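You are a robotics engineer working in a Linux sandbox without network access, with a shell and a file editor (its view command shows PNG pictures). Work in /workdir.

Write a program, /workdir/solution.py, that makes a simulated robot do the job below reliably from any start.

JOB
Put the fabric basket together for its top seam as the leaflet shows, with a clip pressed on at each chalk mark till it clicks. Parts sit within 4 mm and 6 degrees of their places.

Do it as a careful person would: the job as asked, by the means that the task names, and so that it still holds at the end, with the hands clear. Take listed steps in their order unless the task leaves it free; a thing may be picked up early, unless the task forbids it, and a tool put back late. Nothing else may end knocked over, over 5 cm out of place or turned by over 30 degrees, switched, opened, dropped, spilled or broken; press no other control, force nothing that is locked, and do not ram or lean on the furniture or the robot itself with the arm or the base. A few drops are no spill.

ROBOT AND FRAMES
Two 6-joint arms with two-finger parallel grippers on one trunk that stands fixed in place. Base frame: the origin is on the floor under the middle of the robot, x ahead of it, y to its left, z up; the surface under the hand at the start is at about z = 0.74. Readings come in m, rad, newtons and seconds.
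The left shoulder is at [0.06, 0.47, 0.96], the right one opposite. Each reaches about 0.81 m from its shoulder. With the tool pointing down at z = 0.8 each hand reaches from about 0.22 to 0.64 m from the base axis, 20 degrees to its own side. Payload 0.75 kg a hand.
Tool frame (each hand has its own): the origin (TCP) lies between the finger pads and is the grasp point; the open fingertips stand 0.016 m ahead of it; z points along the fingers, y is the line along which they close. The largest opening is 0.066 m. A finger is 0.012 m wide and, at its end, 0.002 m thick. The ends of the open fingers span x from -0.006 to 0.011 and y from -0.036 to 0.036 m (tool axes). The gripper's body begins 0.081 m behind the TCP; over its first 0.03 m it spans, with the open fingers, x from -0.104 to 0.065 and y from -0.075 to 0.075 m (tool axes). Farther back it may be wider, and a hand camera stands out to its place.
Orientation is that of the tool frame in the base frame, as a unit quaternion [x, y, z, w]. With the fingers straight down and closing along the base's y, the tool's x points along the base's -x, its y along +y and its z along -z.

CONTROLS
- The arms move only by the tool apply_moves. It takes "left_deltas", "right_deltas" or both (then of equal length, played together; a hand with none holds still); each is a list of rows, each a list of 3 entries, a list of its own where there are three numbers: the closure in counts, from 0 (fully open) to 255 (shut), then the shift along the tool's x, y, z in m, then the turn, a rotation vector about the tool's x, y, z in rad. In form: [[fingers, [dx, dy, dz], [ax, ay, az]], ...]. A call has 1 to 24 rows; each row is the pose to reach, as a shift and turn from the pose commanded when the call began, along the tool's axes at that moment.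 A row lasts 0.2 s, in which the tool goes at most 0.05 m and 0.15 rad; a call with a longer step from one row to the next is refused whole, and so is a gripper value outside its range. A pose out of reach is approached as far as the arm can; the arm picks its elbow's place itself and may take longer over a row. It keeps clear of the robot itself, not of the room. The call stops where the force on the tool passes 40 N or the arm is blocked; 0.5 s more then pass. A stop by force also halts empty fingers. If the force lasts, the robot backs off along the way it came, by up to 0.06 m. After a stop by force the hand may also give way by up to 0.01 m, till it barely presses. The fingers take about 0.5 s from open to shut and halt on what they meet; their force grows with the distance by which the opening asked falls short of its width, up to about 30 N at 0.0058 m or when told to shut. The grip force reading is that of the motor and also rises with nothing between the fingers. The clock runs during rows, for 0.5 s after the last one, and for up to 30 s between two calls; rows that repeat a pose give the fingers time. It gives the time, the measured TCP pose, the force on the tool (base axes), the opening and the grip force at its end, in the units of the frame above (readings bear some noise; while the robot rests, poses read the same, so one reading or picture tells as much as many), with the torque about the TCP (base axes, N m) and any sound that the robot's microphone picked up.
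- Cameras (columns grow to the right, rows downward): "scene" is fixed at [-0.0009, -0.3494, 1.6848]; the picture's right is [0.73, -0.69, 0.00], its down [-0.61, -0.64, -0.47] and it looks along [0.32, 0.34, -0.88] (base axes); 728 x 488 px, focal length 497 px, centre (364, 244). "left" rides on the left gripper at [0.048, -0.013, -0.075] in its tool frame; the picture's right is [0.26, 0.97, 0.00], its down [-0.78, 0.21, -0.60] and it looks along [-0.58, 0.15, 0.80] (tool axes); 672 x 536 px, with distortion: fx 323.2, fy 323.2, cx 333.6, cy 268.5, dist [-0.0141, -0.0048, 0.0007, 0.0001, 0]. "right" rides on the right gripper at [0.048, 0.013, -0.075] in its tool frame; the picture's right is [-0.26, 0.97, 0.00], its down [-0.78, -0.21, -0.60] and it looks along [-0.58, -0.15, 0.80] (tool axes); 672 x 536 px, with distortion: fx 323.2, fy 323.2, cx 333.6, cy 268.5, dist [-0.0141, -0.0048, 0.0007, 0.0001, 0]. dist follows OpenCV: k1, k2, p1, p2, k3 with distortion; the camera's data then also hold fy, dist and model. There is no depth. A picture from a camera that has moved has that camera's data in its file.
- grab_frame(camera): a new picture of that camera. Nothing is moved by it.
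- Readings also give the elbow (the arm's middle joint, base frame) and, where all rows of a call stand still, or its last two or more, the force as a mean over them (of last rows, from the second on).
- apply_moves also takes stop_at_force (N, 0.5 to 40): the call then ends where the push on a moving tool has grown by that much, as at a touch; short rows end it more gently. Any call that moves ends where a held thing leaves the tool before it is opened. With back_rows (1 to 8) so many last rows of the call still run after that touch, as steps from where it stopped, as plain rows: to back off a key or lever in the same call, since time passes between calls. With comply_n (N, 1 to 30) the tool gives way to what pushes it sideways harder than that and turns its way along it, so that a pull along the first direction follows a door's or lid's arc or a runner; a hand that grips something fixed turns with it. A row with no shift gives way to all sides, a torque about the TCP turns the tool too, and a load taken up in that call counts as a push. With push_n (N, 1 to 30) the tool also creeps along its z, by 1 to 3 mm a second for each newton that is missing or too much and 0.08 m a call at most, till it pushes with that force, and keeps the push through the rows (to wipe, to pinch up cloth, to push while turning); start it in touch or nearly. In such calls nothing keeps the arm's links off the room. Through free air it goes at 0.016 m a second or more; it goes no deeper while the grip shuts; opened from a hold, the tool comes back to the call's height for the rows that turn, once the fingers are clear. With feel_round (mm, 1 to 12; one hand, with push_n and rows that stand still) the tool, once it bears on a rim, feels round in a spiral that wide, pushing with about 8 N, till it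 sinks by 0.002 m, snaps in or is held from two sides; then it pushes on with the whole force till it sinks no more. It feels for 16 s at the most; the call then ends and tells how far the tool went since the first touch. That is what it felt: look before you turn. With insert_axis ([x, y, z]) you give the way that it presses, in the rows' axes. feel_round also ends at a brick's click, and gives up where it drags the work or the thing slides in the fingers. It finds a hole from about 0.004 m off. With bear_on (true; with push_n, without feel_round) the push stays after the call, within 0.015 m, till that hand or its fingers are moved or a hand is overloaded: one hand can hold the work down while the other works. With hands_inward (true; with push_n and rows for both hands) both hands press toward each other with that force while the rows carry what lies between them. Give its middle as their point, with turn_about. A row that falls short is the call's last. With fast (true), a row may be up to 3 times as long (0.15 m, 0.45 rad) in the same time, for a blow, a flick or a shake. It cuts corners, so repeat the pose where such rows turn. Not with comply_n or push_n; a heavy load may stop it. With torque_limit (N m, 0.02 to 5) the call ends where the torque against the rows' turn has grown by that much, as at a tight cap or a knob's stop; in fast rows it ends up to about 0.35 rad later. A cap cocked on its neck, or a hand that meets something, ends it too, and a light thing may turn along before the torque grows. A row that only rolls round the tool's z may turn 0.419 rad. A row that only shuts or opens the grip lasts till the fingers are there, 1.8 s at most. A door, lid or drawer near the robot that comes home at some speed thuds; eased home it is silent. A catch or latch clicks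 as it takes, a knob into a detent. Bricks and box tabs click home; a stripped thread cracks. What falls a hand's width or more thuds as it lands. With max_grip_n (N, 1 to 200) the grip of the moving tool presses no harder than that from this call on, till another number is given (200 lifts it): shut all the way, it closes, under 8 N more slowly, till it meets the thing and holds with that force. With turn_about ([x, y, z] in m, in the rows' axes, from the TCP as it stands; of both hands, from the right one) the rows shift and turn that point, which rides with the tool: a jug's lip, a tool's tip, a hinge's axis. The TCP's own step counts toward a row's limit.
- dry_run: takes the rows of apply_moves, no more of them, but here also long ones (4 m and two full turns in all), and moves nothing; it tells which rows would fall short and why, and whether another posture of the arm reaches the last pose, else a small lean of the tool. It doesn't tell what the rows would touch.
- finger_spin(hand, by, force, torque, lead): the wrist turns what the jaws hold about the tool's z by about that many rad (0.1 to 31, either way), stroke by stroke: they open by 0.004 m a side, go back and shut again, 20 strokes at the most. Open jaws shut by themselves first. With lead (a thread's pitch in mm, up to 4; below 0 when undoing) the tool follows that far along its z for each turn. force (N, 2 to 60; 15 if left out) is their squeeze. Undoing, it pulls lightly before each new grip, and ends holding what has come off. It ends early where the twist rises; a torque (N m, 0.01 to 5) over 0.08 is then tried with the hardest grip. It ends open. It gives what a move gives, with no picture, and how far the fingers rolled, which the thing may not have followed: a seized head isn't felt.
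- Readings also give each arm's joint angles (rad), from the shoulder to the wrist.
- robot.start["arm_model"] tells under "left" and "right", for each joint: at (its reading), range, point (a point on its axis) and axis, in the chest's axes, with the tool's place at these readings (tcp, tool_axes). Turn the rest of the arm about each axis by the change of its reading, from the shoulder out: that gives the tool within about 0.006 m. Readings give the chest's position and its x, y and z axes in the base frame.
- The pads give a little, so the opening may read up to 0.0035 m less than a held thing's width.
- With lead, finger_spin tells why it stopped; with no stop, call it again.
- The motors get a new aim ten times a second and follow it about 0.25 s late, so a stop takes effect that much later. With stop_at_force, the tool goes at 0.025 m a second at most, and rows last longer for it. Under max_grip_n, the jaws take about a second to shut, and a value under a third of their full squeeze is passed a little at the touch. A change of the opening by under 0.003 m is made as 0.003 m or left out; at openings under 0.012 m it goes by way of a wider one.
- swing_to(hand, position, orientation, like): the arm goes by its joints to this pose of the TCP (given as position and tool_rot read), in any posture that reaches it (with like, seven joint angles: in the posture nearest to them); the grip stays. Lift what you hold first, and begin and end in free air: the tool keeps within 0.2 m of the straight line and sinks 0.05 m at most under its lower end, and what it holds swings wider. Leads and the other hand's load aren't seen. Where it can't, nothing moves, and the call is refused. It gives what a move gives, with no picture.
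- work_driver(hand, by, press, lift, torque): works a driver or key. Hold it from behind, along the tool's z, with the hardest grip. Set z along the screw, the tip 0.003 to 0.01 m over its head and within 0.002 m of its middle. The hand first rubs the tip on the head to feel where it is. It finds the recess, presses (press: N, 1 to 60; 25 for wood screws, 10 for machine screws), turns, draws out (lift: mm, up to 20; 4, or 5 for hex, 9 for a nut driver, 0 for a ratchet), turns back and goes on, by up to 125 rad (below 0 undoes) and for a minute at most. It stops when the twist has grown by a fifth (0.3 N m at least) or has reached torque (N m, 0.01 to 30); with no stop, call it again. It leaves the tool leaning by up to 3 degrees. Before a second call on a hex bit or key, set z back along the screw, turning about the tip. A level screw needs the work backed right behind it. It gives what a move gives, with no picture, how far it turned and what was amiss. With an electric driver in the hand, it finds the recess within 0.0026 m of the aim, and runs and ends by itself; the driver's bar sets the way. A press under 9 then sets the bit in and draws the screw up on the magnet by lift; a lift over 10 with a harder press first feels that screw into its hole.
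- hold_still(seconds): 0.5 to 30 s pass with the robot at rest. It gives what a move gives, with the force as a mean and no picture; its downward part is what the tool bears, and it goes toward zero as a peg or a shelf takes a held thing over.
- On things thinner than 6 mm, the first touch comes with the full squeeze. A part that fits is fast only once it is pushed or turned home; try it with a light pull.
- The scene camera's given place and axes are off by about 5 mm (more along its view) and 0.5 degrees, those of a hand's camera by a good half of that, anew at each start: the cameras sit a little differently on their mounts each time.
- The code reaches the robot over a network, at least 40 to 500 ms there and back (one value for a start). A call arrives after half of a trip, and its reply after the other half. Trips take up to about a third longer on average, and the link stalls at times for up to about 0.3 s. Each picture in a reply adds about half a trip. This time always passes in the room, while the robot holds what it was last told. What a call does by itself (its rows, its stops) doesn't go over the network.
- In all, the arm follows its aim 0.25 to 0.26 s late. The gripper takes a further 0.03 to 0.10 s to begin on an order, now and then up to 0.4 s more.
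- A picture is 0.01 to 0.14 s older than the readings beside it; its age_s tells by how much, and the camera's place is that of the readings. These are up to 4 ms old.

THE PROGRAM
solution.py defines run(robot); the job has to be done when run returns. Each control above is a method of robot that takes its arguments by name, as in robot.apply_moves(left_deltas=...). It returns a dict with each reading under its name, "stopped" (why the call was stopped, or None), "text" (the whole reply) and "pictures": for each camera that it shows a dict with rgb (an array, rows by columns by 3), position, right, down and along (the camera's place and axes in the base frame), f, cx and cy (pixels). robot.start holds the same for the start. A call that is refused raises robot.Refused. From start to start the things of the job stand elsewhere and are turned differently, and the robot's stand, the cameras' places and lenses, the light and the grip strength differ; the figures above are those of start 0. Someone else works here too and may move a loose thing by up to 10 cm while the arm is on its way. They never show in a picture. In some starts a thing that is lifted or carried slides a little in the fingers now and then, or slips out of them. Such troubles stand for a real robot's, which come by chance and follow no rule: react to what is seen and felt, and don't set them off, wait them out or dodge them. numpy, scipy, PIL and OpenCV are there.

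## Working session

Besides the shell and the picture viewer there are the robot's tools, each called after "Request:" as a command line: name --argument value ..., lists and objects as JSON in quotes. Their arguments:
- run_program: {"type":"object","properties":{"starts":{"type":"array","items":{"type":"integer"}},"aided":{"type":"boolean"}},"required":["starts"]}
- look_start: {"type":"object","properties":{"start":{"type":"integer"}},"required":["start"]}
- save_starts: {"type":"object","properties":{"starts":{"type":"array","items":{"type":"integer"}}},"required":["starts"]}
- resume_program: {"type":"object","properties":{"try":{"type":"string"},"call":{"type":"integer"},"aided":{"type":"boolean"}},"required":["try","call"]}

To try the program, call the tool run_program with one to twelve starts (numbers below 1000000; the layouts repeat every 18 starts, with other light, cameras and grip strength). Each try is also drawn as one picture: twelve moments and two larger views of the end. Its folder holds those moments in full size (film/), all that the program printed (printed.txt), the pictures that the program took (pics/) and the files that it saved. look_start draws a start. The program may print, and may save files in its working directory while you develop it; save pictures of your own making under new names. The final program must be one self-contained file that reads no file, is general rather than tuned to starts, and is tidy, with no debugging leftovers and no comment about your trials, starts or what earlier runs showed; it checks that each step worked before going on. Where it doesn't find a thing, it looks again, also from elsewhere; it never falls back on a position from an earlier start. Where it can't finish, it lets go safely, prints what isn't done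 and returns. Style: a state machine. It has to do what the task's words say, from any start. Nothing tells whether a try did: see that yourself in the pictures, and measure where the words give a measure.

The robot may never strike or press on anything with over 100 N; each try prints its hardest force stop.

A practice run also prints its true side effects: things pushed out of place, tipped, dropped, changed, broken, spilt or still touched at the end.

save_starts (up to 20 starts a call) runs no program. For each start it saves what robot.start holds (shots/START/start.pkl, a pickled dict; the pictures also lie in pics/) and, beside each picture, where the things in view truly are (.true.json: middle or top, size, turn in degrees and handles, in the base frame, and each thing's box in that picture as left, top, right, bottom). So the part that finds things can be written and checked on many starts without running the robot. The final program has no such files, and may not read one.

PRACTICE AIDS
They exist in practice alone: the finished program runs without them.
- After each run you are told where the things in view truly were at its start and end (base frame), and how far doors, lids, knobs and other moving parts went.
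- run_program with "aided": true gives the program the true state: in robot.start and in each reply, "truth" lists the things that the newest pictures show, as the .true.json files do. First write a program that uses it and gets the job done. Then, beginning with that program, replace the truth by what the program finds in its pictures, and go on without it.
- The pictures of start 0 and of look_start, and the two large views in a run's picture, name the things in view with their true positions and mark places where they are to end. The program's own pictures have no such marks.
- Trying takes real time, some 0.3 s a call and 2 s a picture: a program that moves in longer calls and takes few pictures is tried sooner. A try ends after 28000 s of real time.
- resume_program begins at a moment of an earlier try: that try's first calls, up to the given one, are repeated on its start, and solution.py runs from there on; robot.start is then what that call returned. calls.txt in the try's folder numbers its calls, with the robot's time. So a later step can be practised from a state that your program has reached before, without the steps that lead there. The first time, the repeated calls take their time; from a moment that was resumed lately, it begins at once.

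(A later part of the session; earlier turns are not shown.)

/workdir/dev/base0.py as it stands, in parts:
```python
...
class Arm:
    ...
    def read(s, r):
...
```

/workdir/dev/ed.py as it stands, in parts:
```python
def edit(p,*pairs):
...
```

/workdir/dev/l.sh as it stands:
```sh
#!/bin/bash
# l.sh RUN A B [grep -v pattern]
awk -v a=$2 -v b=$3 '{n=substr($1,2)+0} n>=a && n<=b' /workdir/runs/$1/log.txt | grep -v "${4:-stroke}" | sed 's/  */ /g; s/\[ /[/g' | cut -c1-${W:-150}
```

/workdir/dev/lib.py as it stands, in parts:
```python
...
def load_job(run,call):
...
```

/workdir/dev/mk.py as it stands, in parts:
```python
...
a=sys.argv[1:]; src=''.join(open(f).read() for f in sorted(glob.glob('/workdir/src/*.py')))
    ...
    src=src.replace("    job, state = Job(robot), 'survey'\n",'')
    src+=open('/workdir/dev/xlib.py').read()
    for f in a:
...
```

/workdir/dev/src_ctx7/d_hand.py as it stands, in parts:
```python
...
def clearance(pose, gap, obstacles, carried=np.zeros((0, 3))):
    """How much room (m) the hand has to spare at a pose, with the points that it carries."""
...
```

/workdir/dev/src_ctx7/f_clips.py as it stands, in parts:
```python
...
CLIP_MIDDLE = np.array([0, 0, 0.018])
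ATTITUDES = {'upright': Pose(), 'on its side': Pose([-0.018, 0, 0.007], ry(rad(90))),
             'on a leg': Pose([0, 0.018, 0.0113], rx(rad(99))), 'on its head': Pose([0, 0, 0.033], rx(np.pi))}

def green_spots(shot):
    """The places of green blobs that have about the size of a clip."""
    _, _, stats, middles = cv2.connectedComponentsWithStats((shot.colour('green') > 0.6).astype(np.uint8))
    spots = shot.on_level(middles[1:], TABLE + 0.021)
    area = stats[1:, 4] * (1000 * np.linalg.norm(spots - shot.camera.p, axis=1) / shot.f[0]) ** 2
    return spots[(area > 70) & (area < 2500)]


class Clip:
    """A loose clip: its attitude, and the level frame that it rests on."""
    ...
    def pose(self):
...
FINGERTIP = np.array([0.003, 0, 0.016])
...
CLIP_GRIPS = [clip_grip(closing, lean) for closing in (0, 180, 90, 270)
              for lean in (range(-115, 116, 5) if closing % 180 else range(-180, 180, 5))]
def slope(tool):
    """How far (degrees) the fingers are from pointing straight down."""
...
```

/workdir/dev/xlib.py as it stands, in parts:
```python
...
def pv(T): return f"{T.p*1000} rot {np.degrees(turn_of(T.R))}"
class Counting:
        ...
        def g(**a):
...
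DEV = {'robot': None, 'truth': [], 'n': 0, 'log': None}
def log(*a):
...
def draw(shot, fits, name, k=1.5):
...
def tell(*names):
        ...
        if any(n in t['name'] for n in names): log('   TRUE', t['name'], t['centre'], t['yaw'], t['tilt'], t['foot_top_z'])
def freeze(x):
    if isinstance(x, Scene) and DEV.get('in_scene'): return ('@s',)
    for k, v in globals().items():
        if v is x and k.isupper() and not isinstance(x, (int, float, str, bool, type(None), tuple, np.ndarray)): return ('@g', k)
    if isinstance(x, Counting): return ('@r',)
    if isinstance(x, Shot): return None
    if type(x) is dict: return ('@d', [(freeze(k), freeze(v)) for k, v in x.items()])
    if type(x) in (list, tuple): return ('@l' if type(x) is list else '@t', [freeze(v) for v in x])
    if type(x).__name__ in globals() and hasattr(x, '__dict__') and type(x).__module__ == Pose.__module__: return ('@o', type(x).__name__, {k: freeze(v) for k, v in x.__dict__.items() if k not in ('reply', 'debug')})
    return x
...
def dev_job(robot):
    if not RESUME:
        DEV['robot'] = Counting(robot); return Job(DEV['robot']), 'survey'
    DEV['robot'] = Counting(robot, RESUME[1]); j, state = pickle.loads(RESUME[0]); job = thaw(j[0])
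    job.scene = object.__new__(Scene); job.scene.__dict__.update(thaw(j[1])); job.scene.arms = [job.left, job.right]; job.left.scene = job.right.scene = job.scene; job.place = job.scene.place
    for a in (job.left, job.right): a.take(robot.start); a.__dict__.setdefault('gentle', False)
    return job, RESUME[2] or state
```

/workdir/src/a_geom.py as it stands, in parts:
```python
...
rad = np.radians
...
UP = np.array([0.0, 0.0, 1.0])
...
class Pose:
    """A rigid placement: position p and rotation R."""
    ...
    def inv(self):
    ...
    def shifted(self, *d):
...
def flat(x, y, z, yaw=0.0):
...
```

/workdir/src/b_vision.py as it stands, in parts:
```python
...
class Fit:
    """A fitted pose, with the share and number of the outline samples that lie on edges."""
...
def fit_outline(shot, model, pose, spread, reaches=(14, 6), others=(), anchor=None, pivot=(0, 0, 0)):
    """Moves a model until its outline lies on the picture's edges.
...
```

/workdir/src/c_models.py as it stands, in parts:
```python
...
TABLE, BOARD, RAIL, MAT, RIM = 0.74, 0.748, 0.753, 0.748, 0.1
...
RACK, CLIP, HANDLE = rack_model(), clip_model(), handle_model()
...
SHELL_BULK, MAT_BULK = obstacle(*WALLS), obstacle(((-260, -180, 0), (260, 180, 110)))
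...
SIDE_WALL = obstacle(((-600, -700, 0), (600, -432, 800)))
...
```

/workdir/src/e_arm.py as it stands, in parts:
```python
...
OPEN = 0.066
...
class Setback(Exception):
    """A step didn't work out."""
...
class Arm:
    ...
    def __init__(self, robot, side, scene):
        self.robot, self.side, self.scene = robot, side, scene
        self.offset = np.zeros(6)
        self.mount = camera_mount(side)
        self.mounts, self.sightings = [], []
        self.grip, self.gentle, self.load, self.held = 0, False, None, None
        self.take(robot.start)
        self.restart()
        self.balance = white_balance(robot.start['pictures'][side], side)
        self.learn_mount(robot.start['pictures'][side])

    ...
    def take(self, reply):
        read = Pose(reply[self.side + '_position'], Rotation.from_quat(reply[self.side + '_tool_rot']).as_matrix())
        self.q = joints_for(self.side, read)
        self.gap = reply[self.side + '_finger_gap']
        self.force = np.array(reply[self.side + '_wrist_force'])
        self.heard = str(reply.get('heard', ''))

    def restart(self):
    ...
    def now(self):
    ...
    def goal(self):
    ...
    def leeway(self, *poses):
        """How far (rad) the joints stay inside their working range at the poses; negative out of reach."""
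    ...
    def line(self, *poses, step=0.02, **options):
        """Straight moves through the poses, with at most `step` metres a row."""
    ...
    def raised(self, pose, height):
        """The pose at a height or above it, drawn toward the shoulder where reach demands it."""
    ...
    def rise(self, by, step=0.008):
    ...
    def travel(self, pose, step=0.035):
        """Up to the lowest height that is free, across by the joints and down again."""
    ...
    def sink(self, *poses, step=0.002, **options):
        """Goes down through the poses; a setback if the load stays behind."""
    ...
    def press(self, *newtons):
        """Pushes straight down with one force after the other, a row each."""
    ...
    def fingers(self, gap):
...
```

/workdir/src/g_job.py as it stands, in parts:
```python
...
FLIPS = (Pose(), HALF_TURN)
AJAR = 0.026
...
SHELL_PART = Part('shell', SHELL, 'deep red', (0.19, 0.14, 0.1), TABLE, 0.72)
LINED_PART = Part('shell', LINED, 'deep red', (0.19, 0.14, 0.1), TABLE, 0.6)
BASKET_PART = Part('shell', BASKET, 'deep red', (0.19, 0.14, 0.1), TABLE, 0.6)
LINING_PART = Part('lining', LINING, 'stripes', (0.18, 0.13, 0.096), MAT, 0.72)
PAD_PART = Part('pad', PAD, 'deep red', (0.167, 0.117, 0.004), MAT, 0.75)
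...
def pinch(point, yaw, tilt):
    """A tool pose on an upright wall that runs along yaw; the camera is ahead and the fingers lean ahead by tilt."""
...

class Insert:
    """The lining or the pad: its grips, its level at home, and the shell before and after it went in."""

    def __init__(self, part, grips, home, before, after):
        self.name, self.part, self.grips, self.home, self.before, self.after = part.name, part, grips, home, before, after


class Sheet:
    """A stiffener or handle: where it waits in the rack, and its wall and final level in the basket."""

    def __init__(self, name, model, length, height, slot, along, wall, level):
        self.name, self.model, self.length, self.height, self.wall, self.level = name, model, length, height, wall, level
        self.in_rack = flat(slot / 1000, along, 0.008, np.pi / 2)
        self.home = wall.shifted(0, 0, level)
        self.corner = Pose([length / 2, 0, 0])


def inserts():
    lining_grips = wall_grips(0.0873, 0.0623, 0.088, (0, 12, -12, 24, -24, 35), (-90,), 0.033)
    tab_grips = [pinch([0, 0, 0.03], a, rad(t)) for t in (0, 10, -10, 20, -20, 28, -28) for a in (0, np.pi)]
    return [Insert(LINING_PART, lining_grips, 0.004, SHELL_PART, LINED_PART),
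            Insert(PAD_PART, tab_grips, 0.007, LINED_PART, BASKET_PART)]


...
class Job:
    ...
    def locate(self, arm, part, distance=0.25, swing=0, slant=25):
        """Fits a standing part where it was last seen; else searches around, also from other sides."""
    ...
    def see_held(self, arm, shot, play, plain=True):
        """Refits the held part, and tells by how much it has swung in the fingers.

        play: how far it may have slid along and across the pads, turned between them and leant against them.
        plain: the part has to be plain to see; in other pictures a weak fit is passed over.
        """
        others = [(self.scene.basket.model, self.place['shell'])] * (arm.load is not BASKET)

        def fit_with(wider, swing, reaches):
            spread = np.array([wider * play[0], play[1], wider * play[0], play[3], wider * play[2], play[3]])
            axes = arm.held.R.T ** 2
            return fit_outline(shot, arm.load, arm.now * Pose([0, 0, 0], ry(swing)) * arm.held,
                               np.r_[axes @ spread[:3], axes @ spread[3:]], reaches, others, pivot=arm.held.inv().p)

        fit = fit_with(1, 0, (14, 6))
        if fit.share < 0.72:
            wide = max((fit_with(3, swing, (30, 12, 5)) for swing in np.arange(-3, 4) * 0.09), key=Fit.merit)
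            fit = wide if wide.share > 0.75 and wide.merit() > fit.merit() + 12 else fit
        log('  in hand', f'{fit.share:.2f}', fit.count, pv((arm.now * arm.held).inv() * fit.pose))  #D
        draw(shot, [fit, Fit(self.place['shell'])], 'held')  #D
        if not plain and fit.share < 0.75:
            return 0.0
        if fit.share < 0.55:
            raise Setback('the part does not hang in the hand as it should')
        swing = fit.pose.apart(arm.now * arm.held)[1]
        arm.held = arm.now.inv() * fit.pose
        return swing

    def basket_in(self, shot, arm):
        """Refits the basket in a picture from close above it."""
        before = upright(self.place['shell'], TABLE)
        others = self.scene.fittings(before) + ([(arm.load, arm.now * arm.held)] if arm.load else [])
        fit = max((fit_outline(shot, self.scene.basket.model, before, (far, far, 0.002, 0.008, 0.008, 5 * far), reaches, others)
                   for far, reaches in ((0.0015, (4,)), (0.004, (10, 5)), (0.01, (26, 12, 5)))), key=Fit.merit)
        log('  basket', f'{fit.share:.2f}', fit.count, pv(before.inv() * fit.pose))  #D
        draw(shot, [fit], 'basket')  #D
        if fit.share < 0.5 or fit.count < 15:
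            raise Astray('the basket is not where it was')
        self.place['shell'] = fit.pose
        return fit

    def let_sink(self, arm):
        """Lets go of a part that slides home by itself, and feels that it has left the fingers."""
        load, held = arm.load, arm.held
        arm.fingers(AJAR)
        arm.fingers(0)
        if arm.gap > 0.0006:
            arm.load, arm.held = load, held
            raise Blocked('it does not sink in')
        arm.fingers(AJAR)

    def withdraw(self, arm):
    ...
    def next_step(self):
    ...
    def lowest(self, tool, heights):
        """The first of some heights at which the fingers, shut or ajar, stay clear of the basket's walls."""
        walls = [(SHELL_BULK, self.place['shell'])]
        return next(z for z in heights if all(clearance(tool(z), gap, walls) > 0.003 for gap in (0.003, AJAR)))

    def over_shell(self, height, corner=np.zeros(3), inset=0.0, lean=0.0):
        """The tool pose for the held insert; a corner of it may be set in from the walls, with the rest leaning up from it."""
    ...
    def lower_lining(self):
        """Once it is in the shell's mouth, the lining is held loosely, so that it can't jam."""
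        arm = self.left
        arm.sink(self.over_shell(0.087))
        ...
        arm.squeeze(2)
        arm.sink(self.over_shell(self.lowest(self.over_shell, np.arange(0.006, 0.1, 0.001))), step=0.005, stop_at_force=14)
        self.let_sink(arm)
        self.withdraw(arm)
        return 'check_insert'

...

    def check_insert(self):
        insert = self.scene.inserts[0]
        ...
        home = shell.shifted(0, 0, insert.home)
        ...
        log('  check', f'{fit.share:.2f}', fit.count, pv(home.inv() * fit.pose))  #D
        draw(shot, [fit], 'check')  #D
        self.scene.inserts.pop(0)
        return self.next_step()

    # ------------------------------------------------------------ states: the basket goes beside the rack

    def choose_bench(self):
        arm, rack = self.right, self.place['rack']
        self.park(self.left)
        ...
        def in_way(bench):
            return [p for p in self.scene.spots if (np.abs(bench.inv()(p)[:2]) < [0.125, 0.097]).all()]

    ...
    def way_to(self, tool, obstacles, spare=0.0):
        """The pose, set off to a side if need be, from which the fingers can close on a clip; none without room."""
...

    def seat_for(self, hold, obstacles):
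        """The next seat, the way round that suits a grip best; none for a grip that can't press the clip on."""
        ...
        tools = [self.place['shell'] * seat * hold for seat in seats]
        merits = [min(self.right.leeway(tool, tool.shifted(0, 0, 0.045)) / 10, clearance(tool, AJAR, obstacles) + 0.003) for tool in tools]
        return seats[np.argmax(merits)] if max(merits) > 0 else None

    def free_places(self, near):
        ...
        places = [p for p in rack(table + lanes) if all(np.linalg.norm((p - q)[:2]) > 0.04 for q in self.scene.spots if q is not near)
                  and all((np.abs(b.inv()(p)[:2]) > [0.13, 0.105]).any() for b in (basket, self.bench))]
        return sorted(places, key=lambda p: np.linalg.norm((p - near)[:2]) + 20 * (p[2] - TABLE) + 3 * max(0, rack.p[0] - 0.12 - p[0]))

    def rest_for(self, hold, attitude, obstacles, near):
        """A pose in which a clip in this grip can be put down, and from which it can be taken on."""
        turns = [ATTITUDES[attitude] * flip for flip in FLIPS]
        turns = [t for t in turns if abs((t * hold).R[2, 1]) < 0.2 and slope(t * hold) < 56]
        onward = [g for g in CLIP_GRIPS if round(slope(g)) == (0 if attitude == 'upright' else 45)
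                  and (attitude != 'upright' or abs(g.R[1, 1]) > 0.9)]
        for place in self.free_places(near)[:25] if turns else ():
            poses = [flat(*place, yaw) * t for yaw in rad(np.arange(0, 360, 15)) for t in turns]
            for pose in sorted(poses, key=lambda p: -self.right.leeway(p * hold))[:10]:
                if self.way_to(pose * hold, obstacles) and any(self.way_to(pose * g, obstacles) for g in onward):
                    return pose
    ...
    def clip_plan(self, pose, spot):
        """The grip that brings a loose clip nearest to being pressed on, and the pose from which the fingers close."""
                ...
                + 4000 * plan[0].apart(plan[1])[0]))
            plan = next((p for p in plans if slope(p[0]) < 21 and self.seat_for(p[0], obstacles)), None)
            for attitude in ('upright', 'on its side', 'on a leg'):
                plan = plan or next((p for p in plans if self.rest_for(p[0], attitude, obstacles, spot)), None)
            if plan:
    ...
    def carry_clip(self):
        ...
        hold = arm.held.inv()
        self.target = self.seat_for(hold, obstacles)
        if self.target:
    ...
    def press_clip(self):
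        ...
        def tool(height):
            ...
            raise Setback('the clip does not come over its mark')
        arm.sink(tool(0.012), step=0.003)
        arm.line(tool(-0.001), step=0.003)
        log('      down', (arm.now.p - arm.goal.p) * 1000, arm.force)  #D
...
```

View /workdir/v/a.png

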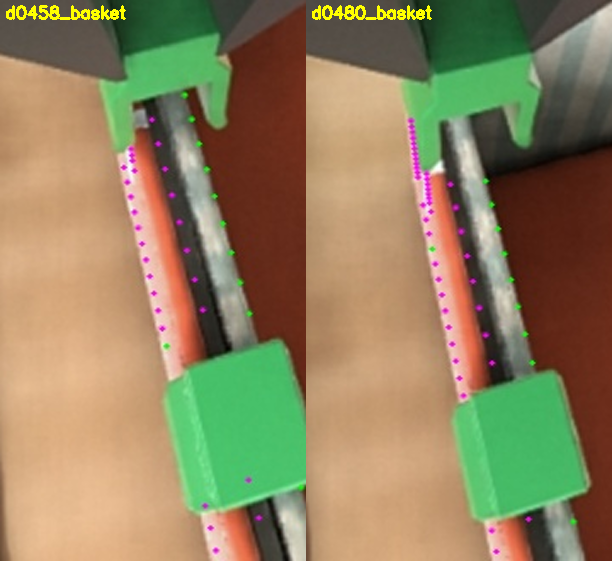

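```bash
cd /workdir; cat dev/ed.py; python3 - <<'E'
exec(open('dev/ed.py').read())
edit('e_arm.py',
("        self.heard = str(reply.get('heard', ''))\n","        self.heard += str(reply.get('heard') or '')\n"),
("        self.grip, self.gentle, self.load, self.held = 0, False, None, None\n","        self.grip, self.gentle, self.load, self.held, self.heard = 0, False, None, None, ''\n"))
edit('g_job.py',
("if fit.share < 0.5 or fit.count < 15:","if fit.share < 0.4 or fit.count < 15:"),
("< [0.125, 0.097]).all()]","< [0.17, 0.097]).all()]"),
("> [0.13, 0.105]).any()","> [0.18, 0.11]).any()"),
("        return next(z for z in heights if all(clearance(tool(z), gap, walls) > 0.003 for gap in (0.003, AJAR)))",
 "        return next((z for z in heights if all(clearance(tool(z), gap, walls) > 0.003 for gap in (0.003, AJAR))), heights[-1])"),
("    def seat_for(self, hold, obstacles):","    def seat_for(self, hold, obstacles, spare):"),
("clearance(tool, AJAR, obstacles) + 0.003) for tool in tools]","clearance(tool, AJAR, obstacles) - spare) for tool in tools]"),
("""        onward = [g for g in CLIP_GRIPS if round(slope(g)) == (0 if attitude == 'upright' else 45)
                  and (attitude != 'upright' or abs(g.R[1, 1]) > 0.9)]
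""","""        onward = [g for g in CLIP_GRIPS if (slope(g) < 1 and abs(g.R[1, 1]) > 0.9 if attitude == 'upright' else 44 < slope(g) < 51)]
"""),
("self.seat_for(p[0], obstacles)), None)","self.seat_for(p[0], obstacles, 0.003 + 2 * spare)), None)"),
("self.target = self.seat_for(hold, obstacles)","self.target = self.seat_for(hold, obstacles, -0.006)"),
(("        arm.sink(tool(0.012), step=0.003)\n","        arm.fingers(AJAR)\n        arm.rise(0.035)\n"),
"""        arm.heard = ''
        arm.sink(tool(0.012), step=0.003)
        arm.line(tool(-0.001), step=0.003)
        log('      down', (arm.now.p - arm.goal.p) * 1000, arm.force)  #D
        for force in (14, 21, 27):
            arm.press(0.6 * force, 0.85 * force, force, force)
            log('      press', force, (arm.now.p - arm.goal.p) * 1000, arm.force, arm.heard)  #D
            if 'snap' in arm.heard:
                break
        arm.press(0.5 * force, 0.2 * force, 0)
        if 'snap' not in arm.heard:
            raise Setback('the clip has not clicked')
        scene.fitted.append((CLIP, scene.seats.pop(0)))
        arm.fingers(AJAR)
        arm.rise(0.035)
"""))
E
grep -n "arm.heard = ''" -B3 -A22 src/g_job.py | tail -30
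```

```text
def edit(p,*pairs):
    p='/workdir/src/'+p; s=open(p).read()
    for a,b in pairs:
        if isinstance(a,tuple):
            assert s.count(a[0])==1,(s.count(a[0]),a[0]); i=s.index(a[0]); j=s.index(a[1],i) if a[1] else len(s); s=s[:i]+b+s[j:]
        else:
            assert s.count(a)==1,(s.count(a),a); s=s.replace(a,b)
    open(p,'w').write(s)
724-            arm.arrive(tool(0.023), arm.held.p, 0.0008)
725-        else:
726-            raise Setback('the clip does not come over its mark')
727:        arm.heard = ''
728-        arm.sink(tool(0.012), step=0.003)
729-        arm.line(tool(-0.001), step=0.003)
730-        log('      down', (arm.now.p - arm.goal.p) * 1000, arm.force)  #D
731-        for force in (14, 21, 27):
732-            arm.press(0.6 * force, 0.85 * force, force, force)
733-            log('      press', force, (arm.now.p - arm.goal.p) * 1000, arm.force, arm.heard)  #D
734-            if 'snap' in arm.heard:
735-                break
736-        arm.press(0.5 * force, 0.2 * force, 0)
737-        if 'snap' not in arm.heard:
738-            raise Setback('the clip has not clicked')
739-        scene.fitted.append((CLIP, scene.seats.pop(0)))
740-        arm.fingers(AJAR)
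741-        arm.rise(0.035)
742-        arm.fingers(AJAR)
743-        arm.rise(0.035)
744-        return self.next_step()
745-
746-    # ------------------------------------------------------------ states: setbacks and the end
747-
748-    def recover(self):
749-        """Backs off and notes where a lost part fell; then the failed step is tried again, from its pick if need be."""
```

```bash
cd /workdir; W=140 dev/l.sh 030_start6 484 502 'match' | grep -v "TRUE b" | head -40
```

```text
[484] STATE carry_clip t=1095
[485] in hand 0.85 18 [-2.42 -0.17 1.03] rot [-0.09 3.71 -0.04]
[485] STATE press_clip t=1095
[487] in hand 0.87 16 [0.18 -0.03 0.11] rot [-0.02 -0.77 -0.05]
[487] basket 0.85 100 [1.47 1.08 -0.56] rot [-0.23 0.12 -0.01]
[487] miss [2.55 2.91 44.24] rot [-0.36 -0.53 -0.16]
[488] stroke [-0.25 -0.52 -1. ] [-6.07 4.56 -2.14]
[489] stroke [0.05 -0.07 -0.03] [0.31 0.59 -1.03]
[490] in hand 0.87 19 [0.19 -0.05 -0.08] rot [0.03 -0.33 0. ]
[490] basket 0.85 97 [-0.61 -0.72 0.41] rot [0.24 0.02 -0.3 ]
[490] miss [-0.15 -1.48 21.5 ] rot [0.51 -0.38 0.36]
[491] stroke [0.17 -0.18 -0.04] [-2.15 -2.32 -0.42]
[492] in hand 0.86 20 [0.08 -0.03 -0.09] rot [0.04 -0.33 -0.01]
[492] basket 0.86 92 [-0.04 0.21 0.21] rot [-0.05 0.02 0.25]
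[492] miss [-0.07 0.33 23.51] rot [-0.37 -0.46 -0.23]
[493] sink [-0.14 -0.18 -0.25] [-2.72 2.09 7.66] [0.4 0.3 3. ]
[494] ## None snap
[494] down [0.14 0.16 5.65] [-0.9 -1. 18. ]
[495] press 14 [-0.03 0.11 3.69] [0.6 -0.1 26.6] 
[496] press 21 [-0.03 0.11 3.09] [-3.1 -0.8 28. ] 
[497] press 27 [0.07 -0.1 2.09] [-1.4 -0.5 32.6] 
[498] SETBACK in press_clip: the clip has not clicked
[498] STATE recover t=1122
[499] STATE press_clip t=1123
[501] in hand 0.85 20 [-0.43 -0.6 1.15] rot [-0.18 0.39 -0.07]
[501] basket 0.16 18 [-4.5 -6.41 0.1 ] rot [0.03 -0.01 0.13]
[501] SETBACK in press_clip: the basket is not where it was
[501] STATE recover t=1125
[502] STATE find_basket t=1128
```

```bash
cd /workdir; python3 - <<'E'
exec(open('dev/ed.py').read())
edit('g_job.py',
("""        arm.fingers(AJAR)
        arm.rise(0.035)
        arm.fingers(AJAR)
        arm.rise(0.035)
""","""        arm.fingers(AJAR)
        arm.rise(0.035)
"""),
("""        arm.sink(self.over_shell(self.lowest(self.over_shell, np.arange(0.006, 0.1, 0.001))), step=0.005, stop_at_force=14)
        self.let_sink(arm)
        self.withdraw(arm)
""","""        with suppress(Blocked):
            arm.sink(self.over_shell(self.lowest(self.over_shell, np.arange(0.006, 0.1, 0.001))), step=0.005, stop_at_force=14)
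        arm.fingers(AJAR)
        self.withdraw(arm)
"""),
(("    def check_insert(self):","    # ------------------------------------------------------------ states: the basket goes"),
'''    def tamp(self, arm, pose, home, points):
        """Pushes the highest of some points on a part down to its place at home, with the shut fingers."""
        point = max(points, key=lambda p: pose(p)[2] - home(p)[2])
        obstacles = [(SHELL_BULK, self.place['shell']), (SIDE_WALL, flat(*self.place['rack'].p))]
        tools = [pinch(home(point), home.yaw + rad(a), rad(t)) * Pose(-FINGERTIP) for t in (0, 15, -15) for a in (45, 135, 225, 315)]
        tool = max(tools, key=lambda t: min(arm.leeway(t, t.shifted(0, 0, 0.1)) / 50, clearance(t, 0, obstacles) + 0.004, 0.003))
        arm.fingers(0)
        arm.travel(arm.raised(tool, max(tool.p[2] + pose(point)[2] - home(point)[2], TABLE + RIM + 0.016) + 0.02))
        with suppress(Blocked):
            arm.line(tool, step=0.004, stop_at_force=12)
        arm.line(arm.raised(arm.goal, max(arm.goal.p[2] + 0.03, TABLE + 0.15)), step=0.015)
        arm.fingers(OPEN)

    def check_insert(self):
        arm, insert = self.left, self.scene.inserts[0]
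        shot, shell = self.locate(arm, insert.after, 0.24, 40 * (self.setbacks % 3), 15)
        home = shell.shifted(0, 0, insert.home)
        fit = max((fit_outline(shot, insert.part.model, home.shifted(0, 0, z), (0.002, 0.002, 0.005, lean, lean, 0.02), reaches,
                               [(insert.before.model, shell)])
                   for z, lean, reaches in [(0, 0.03, (10, 5))] + [(z, 0.1, (24, 10, 5)) for z in np.arange(0.01, 0.1, 0.015)]), key=Fit.merit)
        log('  check', f'{fit.share:.2f}', fit.count, pv(home.inv() * fit.pose))  #D
        draw(shot, [fit], 'check')  #D
        tell('shell', 'lining', 'pad')  #D
        if fit.share < 0.6:
            raise Setback(f'the {insert.name} is not seen in the shell')
        if (fit.pose(insert.tops) - home(insert.tops))[:, 2].max() > insert.slack:
            self.tamp(arm, fit.pose, home, insert.tops)
            return 'check_insert'
        self.scene.inserts.pop(0)
        return self.next_step()

'''),
(("class Insert:","class Sheet:"),
'''class Insert:
    """The lining or the pad: its grips, its level at home, and the shell before and after it went in.

    tops are points on it to push on; slack is how far too high they may seem.
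    """

    def __init__(self, part, grips, home, before, after, tops, slack):
        self.name, self.part, self.grips, self.home, self.before, self.after = part.name, part, grips, home, before, after
        self.tops, self.slack = np.array(tops), slack


'''),
("""    return [Insert(LINING_PART, lining_grips, 0.004, SHELL_PART, LINED_PART),
            Insert(PAD_PART, tab_grips, 0.007, LINED_PART, BASKET_PART)]
""","""    ways = np.array([[1, 0, 0], [-1, 0, 0], [0, 1, 0], [0, -1, 0]])
    return [Insert(LINING_PART, lining_grips, 0.004, SHELL_PART, LINED_PART, ways * [0.087, 0.062, 0] + 0.096 * UP, 0.0035),
            Insert(PAD_PART, tab_grips, 0.007, LINED_PART, BASKET_PART, ways * [0.045, 0.025, 0] + 0.004 * UP, 0.006)]
"""),
("""            draw(shot, [fit], 'check')  #D
        else: draw""","""            draw(shot, [fit], 'check')  #D
            if fit.share < 0.55:
                raise Setback('the handle is not seen in its place')
            tops = np.array([[-0.02, 0, 0.1], [0.02, 0, 0.1]])
            if (fit.pose(tops) - home(tops))[:, 2].max() > 0.006:
                self.tamp(arm, fit.pose, home, tops)
                return 'check_sheet'
        else: draw"""),
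("""        log('  in hand', f'{fit.share:.2f}', fit.count, pv((arm.now * arm.held).inv() * fit.pose))  #D
        if fit.share < 0.5:""","""        log('  in hand', f'{fit.share:.2f}', fit.count, pv((arm.now * arm.held).inv() * fit.pose), 'tilt', round(np.degrees(fit.pose.tilt)), true_clip(fit.pose))  #D
        if fit.share < 0.5:"""))
s=open('dev/xlib.py').read()
s=s.replace("def freeze(x):","""def true_clip(pose):
    c=[t for t in DEV['truth'] if 'clip' in t['name']]
    if not c: return ''
    t=min(c,key=lambda t:np.linalg.norm(t['centre']-pose([0,0,0.0165]))); return f"true {t['tilt']} {np.round((t['centre']-pose([0,0,0.0165]))*1000)}"
def freeze(x):""",1)
s=s.replace("a.take(robot.start); a.__dict__","a.heard=''; a.take(robot.start); a.__dict__")
open('dev/xlib.py','w').write(s)
E
grep -h " check " runs/030_*/log.txt | sed 's/  */ /g' | cut -c1-100; python3 dev/mk.py && python3 dev/names.py; ls runs/030_start4/*after.jpg runs/030_start4/*check.pkl
```

```text
[73] check 0.97 121 [-0.05 0.12 -0.63] rot [0.13 0.04 0.02]
[97] check 0.97 182 [ 0.94 -1.34 4.26] rot [-0.28 -0.27 0.18]
[304] check 0.80 79 [ 0.69 -0.19 2.56] rot [-0.82 -0.48 -0.05]
[334] check 0.84 84 [ 0.34 -0.61 3.7 ] rot [-2.21 0.87 -0.08]
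[50] check 0.98 88 [-0.09 -0. -0.72] rot [-0.04 -0.07 -0.07]
[76] check 0.82 114 [-1.12 -2.09 4.9 ] rot [-0.06 -0.1 -0.01]
[245] check 0.68 69 [0.8 0.15 2.96] rot [ 0.69 -0.53 0. ]
[348] check 0.66 65 [-0.81 -0.92 2.71] rot [-2.39 -0.23 -0.04]
[56] check 0.96 95 [ 0.61 0.24 -0.27] rot [-0.03 -0.3 0.03]
[82] check 0.99 115 [-0.22 -1.25 1.09] rot [-0.39 0.23 0.02]
[255] check 0.74 73 [ 1.07 -0.17 2.17] rot [-0.53 -1.48 -0.01]
[283] check 0.82 80 [ 0.9 -0.94 1.76] rot [-2.71 0.15 -0.02]
[78] check 0.97 83 [-0.58 0.4 -0.93] rot [ 0.08 0.26 -0.09]
[104] check 1.00 140 [-1.46 0.34 0.85] rot [-0.52 0.26 0.12]
[294] check 0.78 77 [ 0.66 -0.22 1.97] rot [-0.71 -1.05 -0.01]
[323] check 0.78 77 [ 0.41 -0.5 2.59] rot [-1.8 0.3 -0.07]
[78] check 0.96 70 [ 0.25 0.42 -0.18] rot [ 0.35 0.23 -0.44]
[106] check 0.99 130 [-0.95 -0.81 1.7 ] rot [-0.41 -0.06 -0.08]
2051 lines
attr? shot __dict__ 2011
unused run
unused __mul__
unused __call__
unused __getattr__
runs/030_start4/d0056_check.pkl
runs/030_start4/d0082_check.pkl
runs/030_start4/d0142_after.jpg
runs/030_start4/d0172_after.jpg
runs/030_start4/d0198_after.jpg
runs/030_start4/d0229_after.jpg
runs/030_start4/d0255_check.pkl
runs/030_start4/d0283_check.pkl
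```

```bash
cd /workdir; python3 - <<'E'
exec(open('dev/ed.py').read())
edit('g_job.py',
("""[:, 2].max() > insert.slack:
            self.tamp(arm, fit.pose, home, insert.tops)
            return 'check_insert'
""","""[:, 2].max() > insert.slack + 0.0005 * self.setbacks:
            self.tamp(arm, fit.pose, home, insert.tops)
            raise Setback(f'the {insert.name} sat too high')
"""),
("""[:, 2].max() > 0.006:
                self.tamp(arm, fit.pose, home, tops)
                return 'check_sheet'
""","""[:, 2].max() > 0.0055 + 0.0005 * self.setbacks:
                self.tamp(arm, fit.pose, home, tops)
                raise Setback('the handle sat too high')
"""))
E
python3 dev/mk.py && python3 dev/names.py; python3 dev/t57.py > /dev/null; cat > dev/t58.py <<'E'
exec(open('/workdir/dev/lib.py').read())
import time
for run,call,att,base in (('030_start13',401,'on a leg',flat(.28015,-.30044,.74,rad(-84))),('030_start6',431,'on a leg',flat(.3376,-.1688,.74,rad(-58.5))),('030_start6',509,'on a leg',flat(.4162,-.0121,.74,rad(-162))),('030_start6',509,'on its head',flat(.4162,-.0121,.74,rad(130)))):
    job=load_job(run,call); arm=job.right; sc=job.scene
    clip=Clip(att,base); spot=min(sc.spots,key=lambda p:np.linalg.norm(p-clip.middle)); pose=clip.pose
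    print(run,call)
    for k in range(6):
        t=time.time(); hold,way=job.clip_plan(pose,spot); ob=sc.obstacles(arm,spot)
        if job.seat_for(hold,ob,-0.006): print('   press',round(slope(hold)),round(slope(pose*hold)),f'{time.time()-t:.1f}'); break
        for a in ('upright','on its side','on a leg'):
            r=job.rest_for(hold,a,ob,spot)
            if r: break
        print('  ',round(slope(hold)),round(slope(pose*hold)),a,pv(r),round(slope(r*hold)),f'{time.time()-t:.1f}')
        pose=r; spot[:2]=r(CLIP_MIDDLE)[:2]
E
python3 dev/t58.py
```

```text
2051 lines
attr? shot __dict__ 2011
unused run
unused __mul__
unused __call__
unused __getattr__
030_start13 401
   100 1 on a leg [351.41 -72.26 750.77] rot [  45.43 -109.68  -93.67] 1 0.5
   50 49 upright [388.64 -57.6  739.47] rot [ 0.  0. 75.] 50 1.7
   press 0 0 0.1
030_start6 431
   90 9 on a leg [391.83  17.35 751.11] rot [ 88.84 -51.29 -43.81] 9 0.1
   50 49 upright [ 424.58 -101.06  747.81] rot [ 0.  0. 90.] 50 0.8
   press 5 5 0.2
030_start6 509
   105 6 on a leg [367.14 -25.95 751.11] rot [ 57.12 -98.94 -84.5 ] 6 0.5
   50 49 upright [401.54 -16.34 739.81] rot [  0.   0. 105.] 50 1.2
   press 0 0 0.1
030_start6 509Traceback (most recent call last):
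  File "/workdir/dev/t58.py", line 8, in <module>
    t=time.time(); hold,way=job.clip_plan(pose,spot); ob=sc.obstacles(arm,spot)
                            ~~~~~~~~~~~~~^^^^^^^^^^^
  File "/workdir/src/g_job.py", line 666, in clip_plan
    raise Setback('there is no room to take this clip')
Setback: there is no room to take this clip
```

```bash
cd /workdir; python3 - <<'E'
exec(open('dev/ed.py').read())
edit('g_job.py',
("""        onward = [g for g in CLIP_GRIPS if (slope(g) < 1 and abs(g.R[1, 1]) > 0.9 if attitude == 'upright' else 44 < slope(g) < 51)]
""","""        onward = [g for g in CLIP_GRIPS if abs(slope(g) - ONWARD_LEAN[attitude]) < 4 and (attitude != 'upright' or abs(g.R[1, 1]) > 0.9)]
"""),
("""            for attitude in ('upright', 'on its side', 'on a leg'):
                plan = plan""","""            for attitude in ATTITUDES:
                plan = plan"""),
("""        for attitude in ('upright', 'on its side', 'on a leg'):
            self.target""","""        for attitude in ATTITUDES:
            self.target"""))
edit('f_clips.py',("""

def green_spots""","""
ONWARD_LEAN = {'upright': 0, 'on its side': 45, 'on a leg': 48, 'on its head': 135}  # of the grip that turns it toward upright


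def green_spots"""))
E
sed -i "s/for a in ('upright','on its side','on a leg')/for a in ATTITUDES/" dev/t58.py; python3 dev/t58.py | tail -6;  python3 dev/mk.py
```

```text
   140 40 on its head [426.54 -16.03 772.81] rot [180.   0.   0.] 40 2.2
   125 55 on its head [426.54 -16.03 772.81] rot [178.46  23.49   0.  ] 55 6.2
   125 55 on its head [426.54 -16.03 772.81] rot [178.46  23.49   0.  ] 55 6.3
   125 55 on its head [426.54 -16.03 772.81] rot [178.46  23.49   0.  ] 55 6.5
   125 55 on its head [426.54 -16.03 772.81] rot [178.46  23.49   0.  ] 55 6.4
   125 55 on its head [426.54 -16.03 772.81] rot [178.46  23.49   0.  ] 55 6.4
2053 lines
```

```bash
cd /workdir; python3 - <<'E'
exec(open('dev/ed.py').read())
edit('g_job.py',
("""            for pose in sorted(poses, key=lambda p: -self.right.leeway(p * hold))[:10]:
""","""            for pose in sorted(poses, key=lambda p: -min(leeway(p * hold), max(leeway(p * g) for g in onward if slope(p * g) < 56)))[:10]:
"""),
("""        turns = [ATTITUDES[attitude] * flip for flip in FLIPS]
""","""        turns, leeway = [ATTITUDES[attitude] * flip for flip in FLIPS], self.right.leeway
"""))
E
python3 dev/t58.py | tail -20
```

```text
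030_start13 401
   100 1 on a leg [351.41 -72.26 750.77] rot [  45.43 -109.68  -93.67] 1 0.4
   50 49 upright [388.64 -57.6  739.47] rot [ 0.  0. 75.] 50 1.9
   press 0 0 0.1
030_start6 431
   90 9 on a leg [393.63  13.01 751.11] rot [ 83.04 -63.72 -54.42] 9 0.1
   50 49 upright [ 424.58 -101.06  747.81] rot [ 0.  0. 90.] 50 1.3
   press 5 5 0.1
030_start6 509
   105 6 on a leg [418.93 -21.   751.11] rot [ 67.24 -87.63 -74.84] 6 0.1
   50 49 upright [401.54 -16.34 739.81] rot [ 0.  0. 90.] 50 0.8
   press 0 0 0.1
030_start6 509
   140 40 on its head [426.54 -16.03 772.81] rot [178.46  23.49   0.  ] 40 3.1
   125 55 on its head [426.54 -16.03 772.81] rot [178.46  23.49   0.  ] 55 6.0
   125 55 on its head [426.54 -16.03 772.81] rot [178.46  23.49   0.  ] 55 5.1
   125 55 on its head [426.54 -16.03 772.81] rot [178.46  23.49   0.  ] 55 5.5
   125 55 on its head [426.54 -16.03 772.81] rot [178.46  23.49   0.  ] 55 6.4
   125 55 on its head [426.54 -16.03 772.81] rot [178.46  23.49   0.  ] 55 7.0
```

```bash
cd /workdir; cat > dev/t59.py <<'E'
exec(open('/workdir/dev/lib.py').read())
job=load_job('030_start6',509); arm=job.right; sc=job.scene
spot=sc.spots[0]; ob=sc.obstacles(arm,spot)
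for yaw in range(0,360,30):
    pose=Clip('on its head',flat(.42654,-.016,.74,rad(yaw))).pose
    print(yaw,[(i,round(slope(g))) for i,g in enumerate(CLIP_GRIPS) if slope(pose*g)>34 and job.way_to(pose*g,ob)])
for g in [g for g in CLIP_GRIPS[:144] if abs(slope(g)-135)<1]:
    for f in FLIPS:
        t=ATTITUDES['on its side']*f
        if slope(t*g)<56:
            print(pv(g),slope(t*g),clearance(flat(.42,-.016,.74)*t*g,AJAR,[]), clearance(Clip('on its head',flat(.42654,-.016,.74)).pose*g,AJAR,[]))
E
python3 dev/t59.py
```

```text
0 [(7, 145), (8, 140), (9, 135), (133, 125), (134, 130), (135, 135), (136, 140), (137, 145)]
30 [(7, 145), (8, 140), (9, 135), (134, 130), (135, 135), (136, 140), (137, 145)]
60 []
90 [(7, 145), (136, 140), (137, 145)]
120 [(7, 145), (136, 140), (137, 145)]
150 [(65, 145), (79, 145)]
180 [(61, 125), (62, 130), (63, 135), (64, 140), (65, 145), (79, 145), (80, 140), (81, 135)]
210 [(62, 130), (63, 135), (64, 140), (65, 145), (79, 145), (80, 140), (81, 135)]
240 []
270 [(64, 140), (65, 145), (79, 145)]
300 [(64, 140), (65, 145), (79, 145)]
330 [(7, 145), (137, 145)]
[-12.02   0.     6.22] rot [ 0. 45.  0.] 45.0 0.000843145750507646 0.00805025253169423
[7.78 0.   1.98] rot [  0. -45.   0.] 45.0 -0.003949747468305892 0.012843145750507656
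[12.02 -0.    6.22] rot [-68.88   0.   166.3 ] 45.0 0.000843145750507646 0.00805025253169423
[-7.78  0.    1.98] rot [ 68.88  -0.   166.3 ] 45.0 -0.003949747468305892 0.012843145750507656
```

```bash
cd /workdir; python3 - <<'E'
exec(open('dev/ed.py').read())
edit('f_clips.py',("""ONWARD_LEAN = {'upright': 0, 'on its side': 45, 'on a leg': 48, 'on its head': 135}  # of the grip that turns it toward upright
""","""# How a clip is put down on its way to being upright, and the lean of the next grip; the best first.
STAGES = (('upright', 0), ('on its side', 45), ('on a leg', 48), ('on its side', 90), ('on its head', 135))
"""))
edit('g_job.py',
("""    def rest_for(self, hold, attitude, obstacles, near):
        \"\"\"A pose in which a clip in this grip can be put down, and from which it can be taken on.\"\"\"
""","""    def rest_for(self, hold, stage, obstacles, near):
        \"\"\"A pose in which a clip in this grip can be put down, and from which it can be taken on.\"\"\"
        attitude, lean = stage
"""),
("abs(slope(g) - ONWARD_LEAN[attitude]) < 4 and (attitude != 'upright' or abs(g.R[1, 1]) > 0.9)]","abs(slope(g) - lean) < 4 and (lean or abs(g.R[1, 1]) > 0.9)]"),
("""            for attitude in ATTITUDES:
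                plan = plan or next((p for p in plans if self.rest_for(p[0], attitude, obstacles, spot)), None)""",
"""            for stage in STAGES:
                plan = plan or next((p for p in plans if self.rest_for(p[0], stage, obstacles, spot)), None)"""),
("""        for attitude in ATTITUDES:
            self.target = self.target or self.rest_for(hold, attitude, obstacles, arm.now.p)""",
"""        for stage in STAGES:
            self.target = self.target or self.rest_for(hold, stage, obstacles, arm.now.p)"""))
E
sed -i "s/for a in ATTITUDES/for a in STAGES/" dev/t58.py; python3 dev/t58.py | tail -7;  python3 dev/mk.py; python3 dev/names.py
```

```text
   press 0 0 0.1
030_start6 509
   140 40 ('on its head', 135) [426.54 -16.03 772.81] rot [178.46  23.49   0.  ] 40 6.8
   125 55 ('on its side', 90) [409.16 -20.69 746.81] rot [-11.77  89.44  11.77] 35 5.0
   95 5 ('on its side', 45) [418.93 -21.   746.81] rot [-119.27   15.7   119.27] 5 0.1
   50 40 ('upright', 0) [401.54 -16.34 739.81] rot [ 0.  0. 15.] 50 0.8
   press 0 0 0.1
2055 lines
attr? shot __dict__ 2015
unused run
unused __mul__
unused __call__
unused __getattr__
```

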